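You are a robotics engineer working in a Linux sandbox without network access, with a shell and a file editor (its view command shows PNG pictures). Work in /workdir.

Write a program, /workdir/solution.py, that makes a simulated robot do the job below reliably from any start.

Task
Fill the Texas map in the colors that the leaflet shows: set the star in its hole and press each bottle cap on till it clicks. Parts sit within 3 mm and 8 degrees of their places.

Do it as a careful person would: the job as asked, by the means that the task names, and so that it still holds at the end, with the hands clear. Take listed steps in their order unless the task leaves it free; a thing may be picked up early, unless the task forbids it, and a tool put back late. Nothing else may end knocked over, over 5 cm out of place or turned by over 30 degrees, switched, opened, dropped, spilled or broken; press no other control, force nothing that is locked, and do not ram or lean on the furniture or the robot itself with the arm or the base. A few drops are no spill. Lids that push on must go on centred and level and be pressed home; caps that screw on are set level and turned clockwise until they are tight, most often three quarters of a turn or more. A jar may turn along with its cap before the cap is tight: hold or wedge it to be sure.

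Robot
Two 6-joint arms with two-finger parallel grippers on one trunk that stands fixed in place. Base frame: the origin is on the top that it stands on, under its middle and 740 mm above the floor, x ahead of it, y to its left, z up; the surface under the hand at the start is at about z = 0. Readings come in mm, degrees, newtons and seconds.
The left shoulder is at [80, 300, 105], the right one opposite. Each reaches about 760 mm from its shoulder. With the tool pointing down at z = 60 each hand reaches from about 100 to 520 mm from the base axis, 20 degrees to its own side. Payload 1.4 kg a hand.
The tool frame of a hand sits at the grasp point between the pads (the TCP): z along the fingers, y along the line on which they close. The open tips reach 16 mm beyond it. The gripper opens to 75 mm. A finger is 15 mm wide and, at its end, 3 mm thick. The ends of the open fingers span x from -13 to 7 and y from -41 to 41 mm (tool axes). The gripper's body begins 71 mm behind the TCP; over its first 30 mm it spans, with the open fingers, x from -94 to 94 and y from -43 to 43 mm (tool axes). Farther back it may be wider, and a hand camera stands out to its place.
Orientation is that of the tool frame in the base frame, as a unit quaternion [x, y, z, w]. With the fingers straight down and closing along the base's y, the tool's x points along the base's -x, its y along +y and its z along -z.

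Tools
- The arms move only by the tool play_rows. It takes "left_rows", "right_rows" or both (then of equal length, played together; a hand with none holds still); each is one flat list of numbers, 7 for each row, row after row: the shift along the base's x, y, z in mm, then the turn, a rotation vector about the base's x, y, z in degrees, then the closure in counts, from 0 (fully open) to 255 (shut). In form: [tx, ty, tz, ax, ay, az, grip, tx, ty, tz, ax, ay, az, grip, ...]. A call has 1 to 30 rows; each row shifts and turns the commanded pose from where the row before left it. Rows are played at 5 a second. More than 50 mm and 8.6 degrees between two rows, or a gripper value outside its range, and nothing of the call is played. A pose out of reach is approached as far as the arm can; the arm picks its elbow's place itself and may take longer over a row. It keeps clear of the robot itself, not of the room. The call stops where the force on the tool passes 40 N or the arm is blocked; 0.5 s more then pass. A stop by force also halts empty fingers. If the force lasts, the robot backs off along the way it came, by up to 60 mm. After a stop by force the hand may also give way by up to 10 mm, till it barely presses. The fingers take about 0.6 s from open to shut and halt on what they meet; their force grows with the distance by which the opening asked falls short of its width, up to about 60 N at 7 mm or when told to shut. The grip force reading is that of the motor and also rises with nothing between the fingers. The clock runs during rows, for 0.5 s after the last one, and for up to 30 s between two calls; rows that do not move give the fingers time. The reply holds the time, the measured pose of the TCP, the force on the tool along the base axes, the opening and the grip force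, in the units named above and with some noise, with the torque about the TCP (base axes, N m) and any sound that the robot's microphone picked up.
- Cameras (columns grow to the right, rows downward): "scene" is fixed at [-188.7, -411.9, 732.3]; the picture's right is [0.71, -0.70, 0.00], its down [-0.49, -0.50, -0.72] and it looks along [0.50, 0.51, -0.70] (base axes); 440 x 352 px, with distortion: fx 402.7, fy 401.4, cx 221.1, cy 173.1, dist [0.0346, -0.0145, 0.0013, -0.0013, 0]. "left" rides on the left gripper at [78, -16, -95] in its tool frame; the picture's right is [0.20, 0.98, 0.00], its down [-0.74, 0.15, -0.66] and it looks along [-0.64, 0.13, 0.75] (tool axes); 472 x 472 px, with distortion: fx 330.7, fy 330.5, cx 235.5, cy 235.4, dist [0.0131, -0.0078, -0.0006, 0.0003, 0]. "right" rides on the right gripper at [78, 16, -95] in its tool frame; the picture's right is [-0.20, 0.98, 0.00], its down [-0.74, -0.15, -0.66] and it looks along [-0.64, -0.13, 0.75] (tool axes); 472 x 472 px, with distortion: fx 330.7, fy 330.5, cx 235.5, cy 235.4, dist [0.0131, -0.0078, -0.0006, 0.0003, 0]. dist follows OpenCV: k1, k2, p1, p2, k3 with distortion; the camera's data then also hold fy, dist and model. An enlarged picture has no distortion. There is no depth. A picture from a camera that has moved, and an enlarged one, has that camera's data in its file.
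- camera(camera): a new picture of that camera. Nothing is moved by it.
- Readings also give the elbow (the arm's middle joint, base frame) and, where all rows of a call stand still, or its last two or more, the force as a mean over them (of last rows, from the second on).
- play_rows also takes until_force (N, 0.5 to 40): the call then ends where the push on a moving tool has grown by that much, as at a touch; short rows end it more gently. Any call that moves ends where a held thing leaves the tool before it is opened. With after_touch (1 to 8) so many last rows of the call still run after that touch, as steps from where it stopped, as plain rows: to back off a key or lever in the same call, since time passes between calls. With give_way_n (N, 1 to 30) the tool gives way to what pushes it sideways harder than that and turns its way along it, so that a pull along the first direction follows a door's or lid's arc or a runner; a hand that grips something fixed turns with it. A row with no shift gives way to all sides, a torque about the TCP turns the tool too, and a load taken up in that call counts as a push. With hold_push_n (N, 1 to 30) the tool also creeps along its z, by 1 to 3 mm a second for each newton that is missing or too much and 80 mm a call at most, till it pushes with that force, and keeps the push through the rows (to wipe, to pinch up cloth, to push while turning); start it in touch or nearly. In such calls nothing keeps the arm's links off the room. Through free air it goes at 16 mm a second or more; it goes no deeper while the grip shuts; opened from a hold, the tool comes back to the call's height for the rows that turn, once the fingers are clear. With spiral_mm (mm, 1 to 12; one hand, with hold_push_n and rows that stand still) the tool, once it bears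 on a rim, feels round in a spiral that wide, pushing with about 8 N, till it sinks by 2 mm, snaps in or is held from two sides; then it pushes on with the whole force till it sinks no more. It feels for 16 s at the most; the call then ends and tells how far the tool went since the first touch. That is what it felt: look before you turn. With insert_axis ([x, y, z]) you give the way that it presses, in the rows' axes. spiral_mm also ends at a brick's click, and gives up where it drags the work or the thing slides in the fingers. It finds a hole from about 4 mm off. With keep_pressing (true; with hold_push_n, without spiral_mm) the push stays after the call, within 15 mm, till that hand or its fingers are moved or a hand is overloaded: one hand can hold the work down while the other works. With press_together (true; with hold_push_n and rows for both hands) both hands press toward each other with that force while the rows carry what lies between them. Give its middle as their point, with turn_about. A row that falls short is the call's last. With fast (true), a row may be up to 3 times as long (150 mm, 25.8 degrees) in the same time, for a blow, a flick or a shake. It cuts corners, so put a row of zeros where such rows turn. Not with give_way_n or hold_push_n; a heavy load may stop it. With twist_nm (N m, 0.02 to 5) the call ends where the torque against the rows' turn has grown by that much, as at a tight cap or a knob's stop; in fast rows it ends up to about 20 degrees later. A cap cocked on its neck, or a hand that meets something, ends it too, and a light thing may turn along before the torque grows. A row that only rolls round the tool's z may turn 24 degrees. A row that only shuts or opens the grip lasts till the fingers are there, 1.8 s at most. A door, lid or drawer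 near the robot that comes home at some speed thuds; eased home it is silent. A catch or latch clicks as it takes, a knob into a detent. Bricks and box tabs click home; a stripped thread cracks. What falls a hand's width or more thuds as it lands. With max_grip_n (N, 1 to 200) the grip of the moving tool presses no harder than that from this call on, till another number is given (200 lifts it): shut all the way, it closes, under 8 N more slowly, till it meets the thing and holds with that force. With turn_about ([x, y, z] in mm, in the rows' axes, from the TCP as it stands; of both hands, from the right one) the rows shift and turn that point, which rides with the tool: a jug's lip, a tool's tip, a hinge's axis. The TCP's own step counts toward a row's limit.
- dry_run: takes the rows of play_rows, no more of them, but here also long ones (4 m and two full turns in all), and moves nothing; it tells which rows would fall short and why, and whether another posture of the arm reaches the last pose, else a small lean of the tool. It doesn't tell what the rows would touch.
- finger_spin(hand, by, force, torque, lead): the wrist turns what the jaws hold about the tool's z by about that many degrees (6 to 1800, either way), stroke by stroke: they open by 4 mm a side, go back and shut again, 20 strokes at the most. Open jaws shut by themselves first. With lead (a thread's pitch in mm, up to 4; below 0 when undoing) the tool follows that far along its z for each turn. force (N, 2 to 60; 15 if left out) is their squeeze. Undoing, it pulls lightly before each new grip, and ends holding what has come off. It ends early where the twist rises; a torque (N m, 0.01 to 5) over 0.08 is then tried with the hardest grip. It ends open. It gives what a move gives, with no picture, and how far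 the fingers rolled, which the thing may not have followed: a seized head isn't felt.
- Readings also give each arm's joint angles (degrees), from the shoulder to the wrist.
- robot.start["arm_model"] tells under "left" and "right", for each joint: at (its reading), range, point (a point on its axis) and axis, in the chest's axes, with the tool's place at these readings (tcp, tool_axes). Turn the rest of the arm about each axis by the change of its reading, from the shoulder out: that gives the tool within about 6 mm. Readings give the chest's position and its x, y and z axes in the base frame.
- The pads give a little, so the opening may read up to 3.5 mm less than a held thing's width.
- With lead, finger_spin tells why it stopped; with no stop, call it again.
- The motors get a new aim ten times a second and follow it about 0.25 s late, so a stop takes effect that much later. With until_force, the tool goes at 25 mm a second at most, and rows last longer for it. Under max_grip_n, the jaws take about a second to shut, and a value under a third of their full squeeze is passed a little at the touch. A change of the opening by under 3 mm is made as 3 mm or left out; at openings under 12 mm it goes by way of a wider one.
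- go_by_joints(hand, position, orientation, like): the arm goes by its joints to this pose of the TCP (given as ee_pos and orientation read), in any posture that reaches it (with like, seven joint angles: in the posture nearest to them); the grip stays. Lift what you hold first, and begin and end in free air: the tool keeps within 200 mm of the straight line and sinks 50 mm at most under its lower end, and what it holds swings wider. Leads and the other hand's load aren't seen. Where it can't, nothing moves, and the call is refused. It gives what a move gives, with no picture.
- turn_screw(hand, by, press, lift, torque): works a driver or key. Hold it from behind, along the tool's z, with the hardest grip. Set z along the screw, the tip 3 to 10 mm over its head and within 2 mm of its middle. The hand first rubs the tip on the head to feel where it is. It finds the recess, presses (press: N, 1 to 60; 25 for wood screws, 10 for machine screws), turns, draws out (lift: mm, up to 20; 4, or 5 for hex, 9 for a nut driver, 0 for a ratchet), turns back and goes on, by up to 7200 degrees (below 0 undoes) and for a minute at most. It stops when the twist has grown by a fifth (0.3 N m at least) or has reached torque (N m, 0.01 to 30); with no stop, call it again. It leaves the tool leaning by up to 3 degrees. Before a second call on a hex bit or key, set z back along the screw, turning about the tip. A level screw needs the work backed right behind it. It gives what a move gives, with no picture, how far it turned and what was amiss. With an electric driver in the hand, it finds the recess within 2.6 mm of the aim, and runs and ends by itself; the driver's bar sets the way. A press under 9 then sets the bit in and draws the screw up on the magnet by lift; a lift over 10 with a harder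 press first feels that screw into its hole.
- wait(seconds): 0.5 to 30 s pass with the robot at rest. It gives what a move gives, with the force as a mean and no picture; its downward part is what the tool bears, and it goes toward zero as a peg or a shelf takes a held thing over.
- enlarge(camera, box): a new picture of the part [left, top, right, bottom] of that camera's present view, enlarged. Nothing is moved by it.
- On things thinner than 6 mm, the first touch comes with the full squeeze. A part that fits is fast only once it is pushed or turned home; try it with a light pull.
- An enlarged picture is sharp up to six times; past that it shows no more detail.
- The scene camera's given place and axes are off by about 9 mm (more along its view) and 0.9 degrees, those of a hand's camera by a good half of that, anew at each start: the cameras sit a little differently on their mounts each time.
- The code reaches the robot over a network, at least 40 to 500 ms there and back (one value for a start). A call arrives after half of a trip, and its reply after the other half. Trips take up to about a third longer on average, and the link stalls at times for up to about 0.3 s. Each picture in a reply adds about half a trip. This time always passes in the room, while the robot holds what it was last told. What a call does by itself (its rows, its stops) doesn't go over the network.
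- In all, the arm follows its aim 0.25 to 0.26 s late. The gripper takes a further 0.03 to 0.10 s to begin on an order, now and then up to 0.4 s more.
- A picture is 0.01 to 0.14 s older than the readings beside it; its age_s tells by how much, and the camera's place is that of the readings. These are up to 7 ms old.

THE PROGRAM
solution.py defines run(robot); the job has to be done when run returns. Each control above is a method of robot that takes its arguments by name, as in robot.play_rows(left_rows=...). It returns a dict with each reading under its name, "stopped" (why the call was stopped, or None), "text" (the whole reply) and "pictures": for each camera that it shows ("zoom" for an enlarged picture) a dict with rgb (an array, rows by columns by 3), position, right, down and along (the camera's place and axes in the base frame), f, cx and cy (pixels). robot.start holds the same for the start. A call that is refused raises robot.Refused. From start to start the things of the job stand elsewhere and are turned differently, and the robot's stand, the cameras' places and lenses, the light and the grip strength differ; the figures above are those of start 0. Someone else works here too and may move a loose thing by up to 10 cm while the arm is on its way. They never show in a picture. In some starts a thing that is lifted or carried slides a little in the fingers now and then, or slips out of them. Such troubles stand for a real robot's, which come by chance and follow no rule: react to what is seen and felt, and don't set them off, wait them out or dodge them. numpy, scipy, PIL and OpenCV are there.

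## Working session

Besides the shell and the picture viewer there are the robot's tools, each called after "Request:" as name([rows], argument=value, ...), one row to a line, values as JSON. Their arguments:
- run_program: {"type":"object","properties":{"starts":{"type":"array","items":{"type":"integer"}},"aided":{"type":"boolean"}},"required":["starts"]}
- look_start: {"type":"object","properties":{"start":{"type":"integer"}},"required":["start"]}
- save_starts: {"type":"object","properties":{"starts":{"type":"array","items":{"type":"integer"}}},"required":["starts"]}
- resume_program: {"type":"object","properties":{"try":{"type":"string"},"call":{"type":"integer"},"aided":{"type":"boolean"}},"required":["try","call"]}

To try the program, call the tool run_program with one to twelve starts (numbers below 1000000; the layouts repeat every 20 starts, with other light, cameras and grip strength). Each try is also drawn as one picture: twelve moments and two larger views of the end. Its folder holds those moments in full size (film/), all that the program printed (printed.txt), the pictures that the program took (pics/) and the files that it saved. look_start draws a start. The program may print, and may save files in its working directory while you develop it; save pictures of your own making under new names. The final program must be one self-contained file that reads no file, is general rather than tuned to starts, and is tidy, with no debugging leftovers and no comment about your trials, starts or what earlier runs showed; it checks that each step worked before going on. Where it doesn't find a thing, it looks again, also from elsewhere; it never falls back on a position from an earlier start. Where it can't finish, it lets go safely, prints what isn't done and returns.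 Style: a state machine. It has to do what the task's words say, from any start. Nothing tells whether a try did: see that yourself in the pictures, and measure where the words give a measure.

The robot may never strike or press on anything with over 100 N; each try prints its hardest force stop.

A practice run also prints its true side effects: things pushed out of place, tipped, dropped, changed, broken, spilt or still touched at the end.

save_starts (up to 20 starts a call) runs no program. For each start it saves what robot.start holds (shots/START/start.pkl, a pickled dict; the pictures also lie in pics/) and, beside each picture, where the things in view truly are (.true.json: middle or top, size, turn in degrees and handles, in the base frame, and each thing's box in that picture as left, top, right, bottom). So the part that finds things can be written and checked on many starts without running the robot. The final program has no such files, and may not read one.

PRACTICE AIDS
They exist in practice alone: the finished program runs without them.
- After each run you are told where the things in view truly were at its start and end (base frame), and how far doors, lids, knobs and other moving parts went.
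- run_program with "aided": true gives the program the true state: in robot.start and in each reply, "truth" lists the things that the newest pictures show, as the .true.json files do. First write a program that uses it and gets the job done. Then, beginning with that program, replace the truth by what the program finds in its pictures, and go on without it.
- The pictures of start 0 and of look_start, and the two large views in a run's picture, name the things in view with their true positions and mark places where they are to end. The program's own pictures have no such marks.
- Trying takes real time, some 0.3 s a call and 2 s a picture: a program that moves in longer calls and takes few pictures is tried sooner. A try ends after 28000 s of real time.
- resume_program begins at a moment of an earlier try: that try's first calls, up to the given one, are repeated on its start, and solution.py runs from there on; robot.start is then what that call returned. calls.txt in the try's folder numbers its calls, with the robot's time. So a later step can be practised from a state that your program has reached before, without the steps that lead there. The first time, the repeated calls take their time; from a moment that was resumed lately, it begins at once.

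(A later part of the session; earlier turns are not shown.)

```bash
cd /workdir; wc runs/015_*/trace.txt; grep -n "TRUTH\|>> setback" runs/015_*/trace.txt | cut -c1-200; sed -n 1,150p runs/015_start2/trace.txt | cut -c1-220
```

```text
   383   6183  29944 runs/015_start13/trace.txt
   418   6633  32200 runs/015_start2/trace.txt
   406   6462  31467 runs/015_start3/trace.txt
   364   5732  27815 runs/015_start6/trace.txt
  1571  25010 121426 total
runs/015_start13/trace.txt:260:>> setback in approach: there is no grip for the cap
runs/015_start13/trace.txt:268:>> setback in approach: there is no grip for the cap
runs/015_start13/trace.txt:276:>> setback in approach: there is no grip for the cap
runs/015_start13/trace.txt:284:>> setback in approach: there is no grip for the cap
runs/015_start13/trace.txt:292:>> setback in approach: there is no grip for the cap
runs/015_start13/trace.txt:300:>> setback in approach: there is no grip for the cap
runs/015_start2/trace.txt:60:>> setback in set_star: the star did not go in
runs/015_start2/trace.txt:76:>> setback in set_star: the star did not go in
runs/015_start2/trace.txt:161:>> setback in align: the map is not where it was
runs/015_start2/trace.txt:270:>> setback in align: the map is not where it was
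runs/015_start3/trace.txt:113:>> setback in align: the map is not where it was
runs/015_start3/trace.txt:238:>> setback in approach: there is no grip for the cap
runs/015_start3/trace.txt:254:>> setback in align: the cap is not over its seat
runs/015_start3/trace.txt:278:>> setback in approach: there is no grip for the cap
runs/015_start3/trace.txt:286:>> setback in approach: there is no grip for the cap
runs/015_start3/trace.txt:294:>> setback in approach: there is no grip for the cap
runs/015_start3/trace.txt:302:>> setback in approach: there is no grip for the cap
runs/015_start3/trace.txt:310:>> setback in approach: there is no grip for the cap
runs/015_start3/trace.txt:318:>> setback in approach: there is no grip for the cap
runs/015_start3/trace.txt:357:>> setback in align: the cap is not over its seat
runs/015_start6/trace.txt:265:>> setback in press_cap: the cap did not go over its peg
find_map #0 t=0 cpu=0 l None [398.5 297.7  95.8] lean 0 roll 0 load 0.5 w 74.9
calibrate #1 t=1 cpu=1 l None [398.5 297.7  95.8] lean 0 roll 0 load 0.5 w 74.9
   [0] map 0.95 359 [-0.3 -7.1  5.6 -3.7 -2.4 -1.6] foot  load 0.7
   [1] map 0.97 263 [-3.4 -0.3 -0.5 -0.3  0.4 -0.1] foot  load 0.1
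   [2] map 0.95 391 [13.3 12.3  0.2  2.6  0.5 -0.6] foot  load 1.7
   [3] map 0.95 279 [-0.5  0.1 -0.4 -0.2  0.2  0.1] foot  load 1.0
take_stock #13 t=28 cpu=2 r None [ 261.6 -443.4  101.5] lean 5 roll 0 load 1.5 w 74.9
   [5] wide star 30 0.95 58 [ 372.2 -259.3    7.7] tilt 3.2 hand [-106.5   50.6   62.2] 3.1 w 74.9
   [5] wide blue 10 0.99 80 [ 265.3 -256.7   15. ] tilt 1.7 hand [ 0.5 48.5 56.2] -0.5 w 74.9
   [5] wide white 10 0.97 94 [ 265.3 -205.6   17.2] tilt 1.1 hand [ 2.8 99.5 54.3] -0.3 w 74.9
   [5] wide white 10 0.99 97 [ 314.6 -309.8   17.9] tilt 0.9 hand [-51.   -2.3  52.4] -0.2 w 74.9
   [5] wide red 10 1.00 91 [ 263.7 -308.9   16.6] tilt 1.7 hand [-0.2 -3.7 54.3] -0.9 w 74.9
   [6] wide star 30 0.90 98 [ 368.8 -257.9    9.3] tilt 1.5 hand [-53.3 -16.5  66.4] 1.2 w 74.9
   [6] wide blue 10 1.00 66 [ 265.5 -255.    10.2] tilt 10.8 hand [48.2  3.4 65.1] -7.2 w 74.9
   [6] wide blue 10 0.97 88 [ 315.5 -256.8   15.7] tilt 0.7 hand [-0.8 -6.6 59.8] -0.6 w 74.9
   [6] wide white 10 0.98 55 [ 268.  -198.5    2.8] tilt 3.2 hand [36.4 58.8 72.4] -2.4 w 74.9
   [6] wide white 10 1.00 95 [ 313.7 -308.2   18. ] tilt 1.2 hand [  9.4 -57.   57.7] -1.3 w 74.9
   [6] wide red 10 0.98 57 [ 262.5 -307.6   17.1] tilt 1.4 hand [ 59.8 -47.9  58.4] -1.2 w 74.9
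   [7] wide blue 10 1.00 35 [257.7 285.7   9.4] tilt 1.9 hand [60.6 45.6 78.9] -0.7 w 74.9
   [7] wide blue 10 1.00 87 [307.8 228.2  15.5] tilt 0.7 hand [-3.1  3.6 73.2] -0.2 w 74.9
   [7] wide blue 10 0.99 97 [309.2 332.1  17.5] tilt 1.5 hand [ 23.3 104.2  71. ] -1.8 w 74.9
   [7] wide white 10 1.00 63 [258.3 228.6   1.3] tilt 0.7 hand [44.8 -9.2 87.2] -0.6 w 74.9
   [7] wide white 10 1.00 93 [307.5 279.8  18.8] tilt 0.6 hand [10.9 53.3 69.8] -0.7 w 74.9
   [7] wide red 10 1.00 68 [361.4 279.6  15.2] tilt 1.7 hand [-41.   67.4  73.6] -1.6 w 74.9
   [8] wide blue 10 1.00 83 [255.9 282.7  16.1] tilt 0.9 hand [  3.  -39.2  72.9] -0.4 w 74.9
   [8] wide blue 10 1.00 98 [307.  229.5  15.5] tilt 0.9 hand [-40.4 -98.8  73.1] -0.7 w 74.9
   [8] wide blue 10 1.00 97 [310.  334.1  15. ] tilt 0.2 hand [-57.4   4.5  73.9] 0.1 w 74.9
   [8] wide white 10 0.99 93 [254.2 231.1  17.9] tilt 0.8 hand [ 11.7 -90.   71. ] -0.6 w 74.9
   [8] wide white 10 1.00 64 [306.1 281.9  18.9] tilt 1.5 hand [-46.6 -46.8  69.9] -1.2 w 74.9
   [8] wide red 10 1.00 89 [256.9 334.9  16.7] tilt 1.2 hand [-4.9 12.4 72.5] -1.0 w 74.9
   [8] wide red 10 0.98 55 [358.6 280.3  17. ] tilt 1.4 hand [-98.3 -55.4  71.6] -1.1 w 74.9
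choose #26 t=48 cpu=3 l None [253.9 321.7  89.1] lean -0 roll 1 load 0.9 w 74.9
approach #27 t=51 cpu=3 r 0 [ 263.5 -442.    99.9] lean 5 roll -0 load -0.1 w 74.9
   [9] zoom star 1 0.80 88 [ 369.4 -255.9   11.8] tilt 0.6 hand [ 2.5 -0.1 41.9] -6.2 w 55.0
close_in #30 t=55 cpu=3 r 0 [ 367.4 -255.5   53.7] lean 6 roll -27 load 1.3 w 55.0
   [10] zoom star 1 0.77 86 [ 369.  -254.9   11.6] tilt 0.2 hand [ 2.2 -4.3 16.2] -5.2 w 55.0
   [11] zoom star 1 0.83 91 [ 369.1 -256.2   11.8] tilt 0.2 hand [ 0.3 -4.5 11.7] -5.1 w 55.0
   [12] zoom star 1 0.80 87 [ 369.2 -256.3   11.3] tilt 0.3 hand [ 1.3 -2.2 15.2] -4.8 w 55.0
   [13] zoom star 1 0.77 85 [ 368.9 -255.    11.8] tilt 0.2 hand [ 2.3 -2.5 12.5] -4.9 w 55.0
grasp #41 t=68 cpu=3 r 0 [ 370.9 -253.    24.5] lean 5 roll -27 load -0.4 w 55.0
carry #42 t=70 cpu=3 r 0 [ 370.7 -253.2   24.4] lean 5 roll -27 load 0.1 w 36.0
       truth lone star [ 378. -253.   59.] tilt 0
       truth lone star [357. -17.  63.] tilt 1
align #44 t=75 cpu=3 r 0 [347.3 -19.6  66.4] lean 5 roll 6 load -0.5 w 36.0
   [14] map 0.97 266 [-1.3  0.3 -0.  -0.1 -0.   0.1] foot [-1.2  2.1 53.8] load -0.5
   [15] zoom star 1 0.89 75 [350.9 -22.4  53.3] tilt 1.2 hand [ 0.6 -3.1 13.1] -4.2 w 36.0
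   [16] map 0.99 219 [ 0.2 -0.1  0.4 -0.1 -0.1 -0.1] foot [ 0.5 -1.3 27.2] load 0.1
   [17] zoom star 1 0.88 74 [346.4 -24.4  27.7] tilt 0.4 hand [ 0.9 -3.1 12.8] -4.4 w 36.0
   [18] map 0.97 225 [-0.1  0.6  0.4  0.1 -0.1  0. ] foot [ 0.9  0.8 29. ] load -0.2
   [19] zoom star 1 0.88 74 [348.9 -24.3  29.3] tilt 0.3 hand [ 1.  -3.1 12.8] -4.3 w 36.0
   [20] map 0.97 226 [-0.8  0.9  0.1  0.1  0.   0.1] foot [-1.3  1.  30.3] load -0.9
   [21] zoom star 1 0.88 74 [349.2 -21.9  30.1] tilt 0.6 hand [ 0.7 -3.2 13. ] -4.1 w 36.0
   [22] map 0.97 216 [-1.   0.8 -0.3  0.  -0.   0.2] foot [-1.2  1.1 28.7] load -1.7
   [23] zoom star 1 0.90 76 [348.9 -22.4  28.4] tilt 0.4 hand [ 0.6 -3.2 13.1] -4.0 w 36.0
   [24] map 0.98 219 [-0.5  0.8 -0.2  0.1  0.1  0.1] foot [ 0.3 -0.4 28.1] load -1.3
   [25] zoom star 1 0.89 75 [347.3 -24.   28.2] tilt 0.7 hand [ 1.  -3.1 12.8] -4.4 w 36.0
set_star #66 t=95 cpu=3 r 0 [345.1 -21.8  41.1] lean 4 roll 3 load -1.3 w 36.0
     #67 the right tool went since the first touch: [0.1, 0.2, -0.2]
   [26] map 0.98 211 [ 0.9 -1.  -1.1 -0.1 -0.  -0.2] foot [ 0.9 -1.4 25.9] load 7.6
>> setback in set_star: the star did not go in
recover #68 t=114 cpu=3 r 0 [345.2 -24.1  37.9] lean 3 roll 3 load 7.6 w 36.0
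       truth lone star [340. -15.  99.] tilt 4
   [27] map 0.97 294 [-0.6  1.3  0.4  0.1 -0.1  0.2] foot [ -3.6 -13.   90.1] load 1.7
carry #71 t=118 cpu=3 r 0 [330.7 -18.2 103.1] lean 10 roll -1 load 1.7 w 36.0
       truth lone star [354. -16.  62.] tilt 1
align #72 t=120 cpu=3 r 0 [346.1 -20.7  65.4] lean 5 roll 3 load -1.0 w 36.0
   [28] map 0.98 278 [ 0.6 -0.5 -0.1 -0.   0.1 -0.1] foot [-2.5  0.5 52.6] load -1.0
   [29] zoom star 1 0.85 71 [348.5 -22.7  52.4] tilt 0.1 hand [ 0.9 -3.2 13. ] -4.9 w 36.0
   [30] map 0.98 223 [ 0.5 -0.4 -0.   0.1  0.  -0.1] foot [ 0.7  0.1 28. ] load -1.2
   [31] zoom star 1 0.87 73 [347.8 -26.1  28.1] tilt 0.3 hand [ 1.  -3.2 12.9] -4.9 w 36.0
   [32] map 0.97 220 [ 0.1 -0.2  0.6  0.1  0.  -0. ] foot [ 0.8  0.3 27.7] load 0.8
   [33] zoom star 1 0.85 71 [347.8 -25.9  28.3] tilt 0.0 hand [ 1.1 -3.2 12.9] -4.8 w 36.0
set_star #82 t=128 cpu=4 r 0 [345.5 -23.8  41.2] lean 5 roll 3 load 0.8 w 36.0
     #83 the right tool went since the first touch: [0.2, 0.3, -0.2]
   [34] map 0.97 218 [ 0.  -0.6 -1.4 -0.   0.3 -0.2] foot [ 1.   0.6 26.1] load 10.4
>> setback in set_star: the star did not go in
recover #84 t=147 cpu=4 r 0 [345.5 -24.3  37.7] lean 5 roll 3 load 10.4 w 36.0
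       truth lone star [342. -12.  99.] tilt 3
   [35] map 0.96 285 [-0.7  1.1  0.4  0.1 -0.1  0.1] foot [ -6.8 -11.7  89.9] load -1.6
carry #87 t=151 cpu=4 r 0 [331.8 -15.5 103. ] lean 10 roll -1 load -1.6 w 36.0
       truth lone star [350. -19.  62.] tilt 1
align #88 t=153 cpu=4 r 0 [341.7 -24.4  65.5] lean 5 roll 2 load -1.0 w 36.0
   [36] map 0.96 273 [ 0.3 -0.7  0.1 -0.   0.1 -0.1] foot [ 0.9 -2.9 52.4] load -1.0
   [37] zoom star 1 0.92 76 [344.3 -26.5  52.2] tilt 0.3 hand [ 1.  -3.2 13.2] -5.5 w 36.0
   [38] map 0.97 227 [-0.3  0.2 -0.2 -0.1  0.   0.1] foot [ 0.2  0.4 28.4] load 1.1
   [39] zoom star 1 0.92 76 [346.6 -25.4  28.6] tilt 0.3 hand [ 1.3 -3.2 12.8] -5.4 w 36.0
set_star #94 t=158 cpu=4 r 0 [344.3 -23.2  41.5] lean 5 roll 3 load 1.1 w 36.0
     #95 the right tool went since the first touch: [0.6, 0.0, 0.0]
   [40] map 0.98 200 [ 0.7 -1.3 -1.2 -0.2 -0.  -0.1] foot [ 0.3  0.3 19.2] load 11.6
       truth lone star [354. -19.  29.] tilt 0
check #98 t=181 cpu=4 r 0 [348.  -25.4  51.9] lean 5 roll 4 load -1.3 w 48.0
   [41] map 0.90 253 [ 0.6 -0.1  0.6 -0.1 -0.1 -0.1] foot  load -1.3
   [42] zoom star 1 0.89 73 [347.2 -26.4  20.3] tilt 1.0 hand [ 4.1 -0.  31.2] -5.2 w 48.0
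>> set: star 1 of 13
choose #100 t=181 cpu=4 r 0 [348.1 -25.5  51.8] lean 5 roll 4 load -1.3 w 48.0
approach #100 t=181 cpu=4 r 3 [348.1 -25.5  51.8] lean 5 roll 4 load -1.3 w 48.0
   [43] zoom blue 1 0.84 66 [ 263.5 -259.2   13.6] tilt 9.2 hand [ 2.8  1.5 41.5] 5.5 w 45.1
   [43] zoom blue 11 0.99 90 [ 261.6 -259.2   16.7] tilt 0.8 hand [ 4.8  1.5 38.5] 2.0 w 45.1
   [44] zoom blue 1 1.00 96 [ 262.3 -257.9   16. ] tilt 0.9 hand [ 2.3  3.5 40.1] -5.8 w 45.1
close_in #105 t=189 cpu=4 r 3 [ 261.8 -261.2   56.2] lean 5 roll 1 load 0.5 w 45.1
   [45] zoom blue 1 1.00 98 [ 262.5 -257.7   15.5] tilt 0.8 hand [-0.7  0.2  2.9] -6.0 w 45.1
   [46] zoom blue 1 1.00 99 [ 262.4 -257.7   15.7] tilt 0.6 hand [ 0.8 -0.  -0.3] -5.5 w 45.1
grasp #110 t=195 cpu=4 r 3 [ 263.1 -257.5   15.4] lean 5 roll 0 load -0.7 w 45.1
carry #111 t=198 cpu=4 r 3 [ 263.4 -257.5   15.7] lean 5 roll 0 load 0.6 w 29.8
       truth blue crown cap [ 269. -253.   59.] tilt 0
       truth blue crown cap [387.  41.  57.] tilt 0
align #113 t=204 cpu=4 r 3 [382.1  36.7  54.9] lean 5 roll 52 load -3.0 w 29.8
   [47] map 0.98 196 [ 0.3  0.4  1.1 -0.1  0.   0.1] foot [-0.4  1.2 53.8] load -3.0
   [48] zoom blue 1 1.00 74 [382.9  36.   54.7] tilt 0.1 hand [ 1.2  0.  -0.4] -5.3 w 29.8
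   [49] map 0.96 174 [-0.1  0.2  0.2  0.1  0.1  0. ] foot [-0.7  1.2 39. ] load -2.6
   [50] zoom blue 1 1.00 74 [383.   36.4  39.2] tilt 0.4 hand [ 1.3  0.1 -0.5] -5.5 w 29.8
   [51] map 0.97 174 [-0.1  0.3  0.5  0.1 -0.   0. ] foot [-0.3  0.6 39.1] load -0.4
   [52] zoom blue 1 1.00 74 [382.7  36.3  39.7] tilt 0.4 hand [ 1.4  0.  -0.6] -5.6 w 29.8
press_cap #123 t=212 cpu=5 r 3 [382.5  37.7  39.2] lean 6 roll 52 load -0.4 w 29.8
   [53] map 0.96 162 [-0.2  0.3  0.5  0.  -0.   0. ] foot [ 0.4 -0.1 32.5] load 2.9
     #127 heard: snap
       truth blue crown cap [385.  41.  34.] tilt 0
check #130 t=223 cpu=5 r 3 [382.9  38.1  56. ] lean 6 roll 52 load -2.2 w 41.8
   [54] map 0.88 192 [ 0.1 -0.1  0.2 -0.1  0.1  0. ] foot  load -2.2
   [55] zoom blue 1 1.00 97 [382.2  35.6  32.1] tilt 0.8 hand [ 5.   1.4 23.5] -6.6 w 41.8
>> set: blue 2 of 13
choose #132 t=223 cpu=5 r 3 [382.9  38.2  56. ] lean 6 roll 52 load -2.2 w 41.8
approach #132 t=223 cpu=5 r 4 [382.9  38.2  56. ] lean 6 roll 52 load -2.2 w 41.8
   [56] zoom blue 1 0.99 94 [ 317.1 -258.2   17.3] tilt 0.8 hand [ 2.1 -3.9 39.4] -5.0 w 45.6
close_in #135 t=230 cpu=5 r 4 [ 315.6 -254.9   56.8] lean 4 roll 2 load -0.1 w 45.6
   [57] zoom blue 1 1.00 98 [ 317.1 -258.3   16.8] tilt 0.7 hand [ 0.3 -1.7  3.2] -6.1 w 45.6
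   [58] zoom blue 1 1.00 99 [ 317.1 -257.8   16.9] tilt 0.7 hand [1.  0.8 0.1] -5.6 w 45.6
grasp #140 t=236 cpu=5 r 4 [ 318.2 -258.4   17.1] lean 5 roll 3 load -0.8 w 45.6
carry #141 t=238 cpu=5 r 4 [ 318.  -259.1   16.7] lean 5 roll 3 load 0.9 w 29.8
       truth blue crown cap [ 322. -257.   57.] tilt 1
       truth blue crown cap [343.  54.  58.] tilt 1
align #143 t=244 cpu=5 r 4 [339.1  50.   55.6] lean 5 roll -0 load -2.0 w 29.8
   [59] map 0.93 167 [-2.  -0.4 -0.7 -0.1  0.  -0.1] foot [-1.3  0.7 56.5] load -2.0
   [60] zoom blue 1 1.00 72 [340.6  49.6  56.1] tilt 1.1 hand [-0.1 -0.  -0.4] -5.3 w 29.8
   [61] map 0.95 164 [-0.2  0.6  0.9  0.1 -0.  -0.2] foot [ 0.5 -0.  35.3] load 0.6
   [62] zoom blue 1 1.00 71 [339.3  48.9  36.2] tilt 0.4 hand [-0.   0.1 -0.4] -5.3 w 29.8
   [63] map 0.97 166 [-0.6  0.4 -0.2  0.   0.1  0.1] foot [ 0.2  0.7 38.5] load -1.0
   [64] zoom blue 1 1.00 71 [339.9  49.   38.3] tilt 0.3 hand [-0.1  0.  -0.3] -5.3 w 29.8
press_cap #153 t=252 cpu=5 r 4 [339.9  48.9  38. ] lean 5 roll 0 load -1.0 w 29.8
   [65] map 0.97 155 [-0.6  0.5  0.4  0.  -0.1  0. ] foot [ 0.2  0.2 32.3] load 2.4
     #156 heard: snap
       truth blue crown cap [342.  54.  34.] tilt 0
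check #159 t=262 cpu=5 r 4 [340.3  49.1  55.5] lean 5 roll -0 load -3.3 w 41.8
   [66] map 0.82 174 [-0.3  0.3  0.4 -0.1 -0.1 -0. ] foot  load -3.3
   [67] zoom blue 1 1.00 97 [339.4  49.   32.3] tilt 0.8 hand [ 2.8  0.7 22.9] -6.0 w 41.8
>> set: blue 3 of 13
choose #161 t=262 cpu=5 r 4 [340.5  49.   55.4] lean 5 roll -0 load -3.3 w 41.8
approach #162 t=268 cpu=5 l 1 [263.  440.4 102.4] lean 5 roll 1 load 0.6 w 74.9
   [68] zoom blue 1 1.00 98 [256.7 282.5  18.8] tilt 1.1 hand [ 7.3 -1.  34.7] -14.7 w 46.1
close_in #165 t=272 cpu=6 l 1 [255.  283.7  54.3] lean 14 roll 17 load 1.5 w 46.1
```

View /workdir/runs/015_start2/film.png

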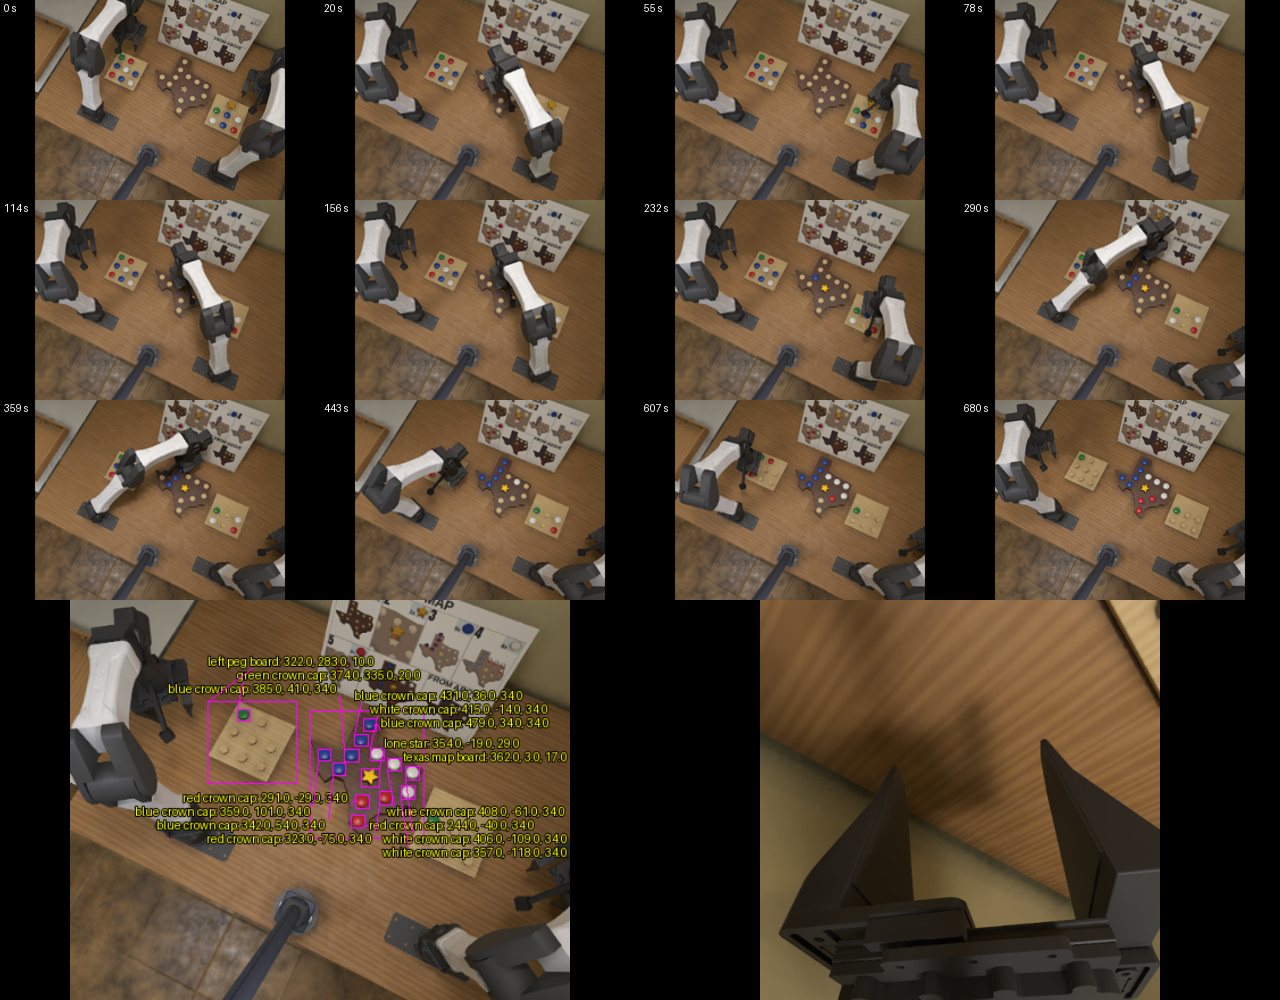

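```bash
cd /workdir; sed -n 150,300p runs/015_start2/trace.txt | cut -c1-200
```

```text
close_in #165 t=272 cpu=6 l 1 [255.  283.7  54.3] lean 14 roll 17 load 1.5 w 46.1
   [69] zoom blue 1 1.00 101 [256.5 281.4  18.9] tilt 0.6 hand [1.2 0.8 3.1] -15.5 w 46.1
   [70] zoom blue 1 1.00 101 [256.4 281.9  18.8] tilt 0.8 hand [ 2.6  1.  -0.6] -15.2 w 46.1
   [71] zoom blue 1 1.00 100 [256.2 282.3  18.9] tilt 0.9 hand [ 2.2 -0.6 -0. ] -15.5 w 46.1
grasp #173 t=281 cpu=6 l 1 [258.2 283.4  19.4] lean 15 roll 17 load 0.6 w 46.1
carry #174 t=284 cpu=6 l 1 [257.  283.2  19.6] lean 15 roll 17 load -0.3 w 29.8
       truth blue crown cap [270. 284.  55.] tilt 2
       truth blue crown cap [490.  38.  54.] tilt 4
       truth cap map leaflet [637.   4. 133.] tilt 0
align #176 t=290 cpu=6 l 1 [480.1  28.1  57.3] lean 15 roll 0 load -3.0 w 29.8
   [72] map NONE 0.20 15
>> setback in align: the map is not where it was
recover #177 t=290 cpu=6 l 1 [480.1  28.1  57.3] lean 15 roll 0 load -3.0 w 29.8
       truth blue crown cap [338.  26. 118.] tilt 7
   [73] map 0.93 298 [-13.9  -0.5   0.3   0.   -0.2  -0.5] foot [  13.6 -140.9  115.4] load 1.5
carry #179 t=293 cpu=6 l 1 [322.1  20.3 116.2] lean 10 roll 2 load 1.5 w 29.8
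       truth blue crown cap [478.  33.  60.] tilt 3
align #180 t=296 cpu=6 l 1 [461.5  24.   57.6] lean 15 roll 1 load 2.5 w 29.8
   [74] map 0.96 74 [ 0.1 -0.9 -1.  -0.1 -0.4  0. ] foot [ 1.9 -1.5 57.2] load 2.5
   [75] zoom blue 1 0.99 75 [461.1  24.6  56.8] tilt 2.5 hand [0.8 0.3 0.6] -15.5 w 29.8
   [76] map 0.97 57 [-0.5 -0.2 -0.8  0.  -0.1 -0. ] foot [ 0.4  0.5 37.2] load 1.2
   [77] zoom blue 1 1.00 76 [462.4  25.5  36.3] tilt 1.1 hand [0.6 0.3 0.8] -15.0 w 29.8
press_cap #186 t=300 cpu=6 l 1 [462.6  25.2  37.3] lean 16 roll 2 load 1.2 w 29.8
   [78] map 0.95 53 [-0.8 -0.4 -1.2  0.   0.  -0. ] foot [ 0.8  1.1 32. ] load 1.3
     #190 heard: snap
       truth blue crown cap [479.  34.  34.] tilt 0
check #193 t=311 cpu=6 l 1 [463.7  23.8  55.6] lean 16 roll 2 load -1.4 w 41.8
   [79] map 0.73 69 [-0.8 -0.4 -1.3  0.2 -0.2 -0. ] foot  load -1.4
   [80] zoom blue 1 1.00 99 [460.7  26.1  31.1] tilt 1.1 hand [10.4  1.4 22.4] -17.3 w 41.8
>> set: blue 4 of 13
choose #195 t=311 cpu=6 l 1 [463.7  23.8  55.6] lean 16 roll 2 load -1.4 w 41.8
approach #195 t=311 cpu=6 l 2 [463.7  23.8  55.6] lean 16 roll 2 load -1.4 w 41.8
   [81] zoom blue 1 1.00 95 [307.  228.7  17.4] tilt 0.9 hand [ 3.1 -0.  38.9] -5.1 w 45.8
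close_in #198 t=317 cpu=6 l 2 [307.3 229.   56.4] lean 4 roll 4 load 0.6 w 45.8
   [82] zoom blue 1 1.00 97 [306.7 227.3  16.9] tilt 0.7 hand [ 1.3 -1.2  4.3] -5.7 w 45.8
   [83] zoom blue 1 0.99 98 [306.6 227.3  17. ] tilt 0.9 hand [ 0.1  0.2 -0.9] -5.7 w 45.8
   [84] zoom blue 1 0.98 97 [307.  228.1  16.8] tilt 0.4 hand [0.8 0.6 1.1] -5.8 w 45.8
   [85] zoom blue 1 0.99 97 [306.7 228.3  16.7] tilt 0.6 hand [-0.1  0.1  0.3] -5.5 w 45.8
grasp #209 t=330 cpu=7 l 2 [306.6 228.2  17. ] lean 5 roll 4 load -0.7 w 45.8
carry #210 t=332 cpu=7 l 2 [306.6 228.6  17.1] lean 5 roll 4 load -0.5 w 29.8
       truth blue crown cap [324. 232.  56.] tilt 1
       truth blue crown cap [432.  34.  61.] tilt 1
align #212 t=337 cpu=7 l 2 [414.6  27.7  57.8] lean 5 roll 4 load 1.4 w 29.8
   [86] map 0.89 117 [-0.3  0.1 -0.9 -0.   0.2 -0.1] foot [ 1.7  0.4 58.5] load 1.4
   [87] zoom blue 1 0.81 58 [414.8  28.4  57.8] tilt 1.1 hand [-0.7  0.2  0.8] -4.2 w 29.8
   [87] zoom blue 11 0.84 61 [415.1  28.2  57.4] tilt 1.7 hand [-1.   0.2  1.2] -3.6 w 29.8
   [88] map 0.86 107 [ 0.1  0.2 -0.3 -0.1  0.1  0.1] foot [ 0.1 -0.5 36.1] load -0.9
   [89] zoom blue 1 1.00 71 [412.5  31.   36.8] tilt 1.8 hand [ 0.1  0.2 -0.3] -5.6 w 29.8
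   [90] map 0.96 89 [-0.7  0.5  0.1  0.1  0.2 -0. ] foot [ 1.   1.6 39.1] load 0.6
   [91] zoom blue 1 1.00 71 [414.4  29.8  39.2] tilt 0.4 hand [ 0.2  0.2 -0.5] -5.9 w 29.8
   [92] map 0.96 90 [-0.8 -0.3 -0.3  0.1  0.1 -0. ] foot [-0.7  1.  39.1] load 0.7
   [93] zoom blue 1 1.00 71 [413.9  30.7  38.8] tilt 0.3 hand [ 0.3  0.2 -0.6] -6.0 w 29.8
press_cap #226 t=349 cpu=7 l 2 [414.1  30.3  38.3] lean 6 roll 4 load 0.7 w 29.8
   [94] map 0.97 97 [-0.9  0.4  0.1  0.1  0.  -0. ] foot [-0.5 -0.2 32.9] load 3.0
     #230 heard: snap
       truth blue crown cap [431.  36.  34.] tilt 0
check #233 t=360 cpu=7 l 2 [414.1  29.1  54.2] lean 6 roll 4 load 1.9 w 41.8
   [95] map 0.80 112 [-1.  -0.5  0.1  0.   0.1 -0.2] foot  load 1.9
   [96] zoom blue 1 1.00 97 [412.7  30.1  32.3] tilt 0.7 hand [ 4.3  0.4 21.5] -6.8 w 41.8
>> set: blue 5 of 13
choose #235 t=360 cpu=7 l 2 [414.4  29.2  54.2] lean 6 roll 4 load 1.9 w 41.8
approach #235 t=360 cpu=7 l 5 [414.4  29.2  54.2] lean 6 roll 4 load 1.9 w 41.8
   [97] zoom blue 1 1.00 95 [306.  333.6  16.5] tilt 1.0 hand [10.2  0.9 37.1] -5.5 w 45.6
close_in #238 t=367 cpu=7 l 5 [313.1 334.2  54.3] lean 5 roll 4 load 0.7 w 45.6
   [98] zoom blue 1 1.00 98 [305.7 333.1  16. ] tilt 1.3 hand [-0.7 -0.6  4.3] -6.0 w 45.6
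   [99] zoom blue 1 1.00 99 [305.8 333.1  15.8] tilt 1.1 hand [ 0.4 -0.5 -0.1] -5.9 w 45.6
grasp #243 t=373 cpu=7 l 5 [306.1 333.8  15.7] lean 5 roll 4 load 1.8 w 45.6
carry #244 t=376 cpu=7 l 5 [306.1 333.7  15.3] lean 5 roll 4 load 0.2 w 29.8
       truth blue crown cap [321. 335.  57.] tilt 2
       truth blue crown cap [363. 101.  61.] tilt 3
align #246 t=381 cpu=7 l 5 [345.7  97.7  56.6] lean 5 roll 2 load -0.7 w 29.8
   [100] map 0.88 194 [-1.1  1.2 -1.5  0.1  0.  -0. ] foot [ 0.3  3.3 58.5] load -0.7
   [101] zoom blue 1 1.00 70 [346.6  97.   58.4] tilt 2.6 hand [ 0.2  0.2 -1.3] -6.1 w 29.8
   [102] map 0.95 127 [-0.1  0.3 -0.4 -0.1 -0.   0. ] foot [-0.4 -0.5 36.9] load 0.8
   [103] zoom blue 1 1.00 70 [342.5  97.   36.7] tilt 0.5 hand [ 0.4  0.2 -1.6] -6.5 w 29.8
press_cap #252 t=385 cpu=7 l 5 [342.8  96.4  35.2] lean 6 roll 3 load 0.8 w 29.8
   [104] map 0.94 118 [-0.2  0.2 -0.9  0.  -0.  -0. ] foot [-0.5 -0.6 33.4] load 2.6
     #255 heard: snap
       truth blue crown cap [360. 101.  34.] tilt 0
check #258 t=395 cpu=8 l 5 [342.8  96.2  55.2] lean 6 roll 3 load -1.0 w 41.8
   [105] map 0.81 190 [-0.1 -0.  -0.1  0.   0.  -0.1] foot  load -1.0
   [106] zoom blue 1 1.00 97 [342.8  96.6  32.6] tilt 0.8 hand [ 2.6  1.2 22.4] -7.0 w 41.8
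>> set: blue 6 of 13
choose #260 t=395 cpu=8 l 5 [342.8  96.2  55.2] lean 6 roll 3 load -1.0 w 41.8
approach #260 t=395 cpu=8 l 7 [342.8  96.2  55.2] lean 6 roll 3 load -1.0 w 41.8
   [107] zoom white 1 1.00 98 [307.9 281.1  18.8] tilt 1.0 hand [ 6.4 -0.9 35.2] -14.0 w 45.8
close_in #263 t=401 cpu=8 l 7 [306.1 282.6  54.5] lean 13 roll 4 load 0.6 w 45.8
   [108] zoom white 1 1.00 100 [307.8 280.   18.5] tilt 0.9 hand [ 4.2 -0.2  2.8] -16.2 w 45.8
   [109] zoom white 1 1.00 101 [308.1 280.9  18.5] tilt 0.7 hand [2.3 0.1 0.1] -15.7 w 45.8
grasp #268 t=406 cpu=8 l 7 [310.2 280.8  19.2] lean 15 roll 4 load -0.8 w 45.8
carry #269 t=409 cpu=8 l 7 [310.2 279.9  18.9] lean 15 roll 4 load -0.2 w 29.0
       truth white crown cap [322. 283.  54.] tilt 0
       truth white crown cap [407. -60.  59.] tilt 0
align #271 t=415 cpu=8 l 7 [390.5 -67.3  58.3] lean 15 roll 3 load -2.3 w 29.0
   [110] map 0.95 132 [ 0.7 -0.3  0.5 -0.1 -0.1  0.1] foot [-2.  -0.4 57.2] load -2.3
   [111] zoom white 1 1.00 75 [388.9 -66.1  57.3] tilt 0.4 hand [2.  0.2 0.2] -15.4 w 29.0
   [112] map 0.89 87 [-0.3 -0.7  0.2 -0.1 -0.1  0. ] foot [ 1.1  1.6 39.8] load -1.7
   [113] zoom white 1 1.00 75 [390.5 -68.9  40.3] tilt 0.4 hand [2.1 0.2 0.1] -15.4 w 29.0
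   [114] map 0.91 83 [ 0.3 -0.6  1.  -0.2 -0.2  0.2] foot [-0.  -0.2 37.4] load 1.8
   [115] zoom white 1 1.00 75 [389.5 -67.5  38.8] tilt 0.2 hand [2.1 0.1 0. ] -15.5 w 29.0
press_cap #281 t=423 cpu=8 l 7 [390.8 -69.   39.4] lean 16 roll 3 load 1.8 w 29.0
   [116] map 0.90 79 [-0.2 -0.7  0.5 -0.1 -0.1  0. ] foot [-0.5  0.  32.6] load 3.1
     #285 heard: snap
       truth white crown cap [408. -61.  34.] tilt 0
check #288 t=434 cpu=8 l 7 [392.  -70.2  54.5] lean 16 roll 3 load 1.4 w 41.0
   [117] map 0.74 97 [ 0.  -0.8  1.  -0.1  0.   0.1] foot  load 1.4
   [118] zoom white 1 1.00 99 [389.3 -67.4  33.1] tilt 0.2 hand [ 9.6  0.3 19.6] -16.0 w 41.0
>> set: white 7 of 13
choose #290 t=434 cpu=8 l 7 [392.  -70.2  54.5] lean 16 roll 3 load 1.4 w 41.0
approach #290 t=434 cpu=8 l 6 [392.  -70.2  54.5] lean 16 roll 3 load 1.4 w 41.0
   [119] zoom white 1 1.00 97 [254.7 228.7  19.9] tilt 1.1 hand [ 3.5 -1.7 35.3] -5.6 w 46.1
close_in #293 t=441 cpu=8 l 6 [256.2 230.2  55.3] lean 5 roll -4 load 0.4 w 46.1
   [120] zoom white 1 1.00 99 [254.6 228.   19.3] tilt 1.0 hand [-2.1 -0.3  5. ] -5.7 w 46.1
   [121] zoom white 1 0.98 96 [254.6 227.6  19.1] tilt 0.5 hand [ 0.4 -0.5 -0.1] -5.5 w 46.1
grasp #298 t=446 cpu=9 l 6 [255.1 227.9  19. ] lean 5 roll -4 load 0.4 w 46.1
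carry #299 t=449 cpu=9 l 6 [254.9 228.   19. ] lean 5 roll -4 load 0.1 w 29.5
       truth white crown cap [270. 231.  54.] tilt 2
       truth white crown cap [418. -15.  43.] tilt 2
align #301 t=454 cpu=9 l 6 [410.3 -30.3  57.4] lean 9 roll -2 load -3.4 w 29.5
   [122] map NONE 0.17 34
>> setback in align: the map is not where it was
recover #302 t=454 cpu=9 l 6 [410.3 -30.3  57.4] lean 9 roll -2 load -3.4 w 29.5
       truth white crown cap [324.  28. 131.] tilt 4
   [123] map 0.91 374 [-4.9  3.2 -4.5  0.5  0.8 -0.1] foot [-43.1 -98.7 119. ] load 1.5
carry #304 t=457 cpu=9 l 6 [299.4  31.4 115.7] lean 6 roll 1 load 1.5 w 29.5
       truth white crown cap [406.  -9.  53.] tilt 3
align #305 t=460 cpu=9 l 6 [395.1 -19.   57.3] lean 6 roll -2 load -2.8 w 29.5
   [124] map 0.96 187 [ 1.3 -0.7 -0.4  0.1 -0.   0.1] foot [-0.1 -3.8 57.8] load -2.8
   [125] zoom white 1 1.00 71 [394.9 -18.7  58.1] tilt 2.4 hand [ 0.2  0.2 -0.9] -5.8 w 29.5
   [126] map 0.88 143 [ 0.5 -0.5  0.1 -0.3 -0.3  0.1] foot [-0.   0.2 34.4] load 1.6
   [127] zoom white 1 0.99 71 [398.1 -19.2  34.9] tilt 0.2 hand [ 0.3  0.2 -1. ] -5.8 w 29.5
   [128] map 0.86 145 [-0.7 -1.1  0.1 -0.2 -0.2 -0.1] foot [-0.8  0.2 37. ] load 0.8
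   [129] zoom white 1 1.00 70 [397.2 -19.1  37.3] tilt 0.4 hand [ 0.3  0.2 -1. ] -5.8 w 29.5
press_cap #315 t=469 cpu=9 l 6 [397.3 -19.5  36.3] lean 6 roll -2 load 0.8 w 29.5
   [130] map 0.86 139 [-0.1 -0.3 -0.3 -0.2 -0.2 -0. ] foot [-0.4 -0.1 33.2] load 2.7
     #319 heard: snap
       truth white crown cap [415. -13.  34.] tilt 0
check #322 t=480 cpu=9 l 6 [399.  -18.9  56.1] lean 7 roll -2 load -1.8 w 41.3
   [131] map 0.83 178 [ 1.2 -0.2 -0.2 -0.1 -0.1  0.2] foot  load -1.8
   [132] zoom white 1 1.00 97 [398.7 -18.6  32.1] tilt 0.5 hand [ 3.3  1.  23.7] -7.2 w 41.3
>> set: white 8 of 13
choose #324 t=480 cpu=9 l 6 [399.  -18.9  56.1] lean 7 roll -2 load -1.8 w 41.3
approach #325 t=486 cpu=9 r 8 [ 258.1 -441.    98.9] lean 5 roll 0 load 0.9 w 41.8
   [133] zoom white 1 0.86 66 [ 267.6 -206.3   16.2] tilt 2.3 hand [ 8.6 -5.3 38.5] -0.3 w 45.6
   [133] zoom white 11 1.00 85 [ 266.7 -206.6   17.6] tilt 1.1 hand [ 9.5 -5.3 37. ] -3.1 w 45.6
   [134] zoom white 1 1.00 95 [ 266.5 -206.6   18.2] tilt 1.1 hand [ 2.8  2.3 36.4] -5.8 w 45.6
close_in #330 t=492 cpu=9 r 8 [ 267.3 -208.6   54.7] lean 5 roll 0 load 0.7 w 45.6
   [135] zoom white 1 0.99 96 [ 266.2 -205.7   17.7] tilt 0.6 hand [1.1 0.5 5.3] -6.0 w 45.6
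   [136] zoom white 1 0.98 97 [ 266.4 -205.8   17.3] tilt 0.4 hand [-0.5 -0.2 -0.5] -5.5 w 45.6
grasp #335 t=498 cpu=9 r 8 [ 265.9 -205.7   16.8] lean 5 roll -1 load -0.7 w 45.6
carry #336 t=501 cpu=9 r 8 [ 266.6 -205.6   17.5] lean 5 roll -0 load 0.4 w 29.3
```

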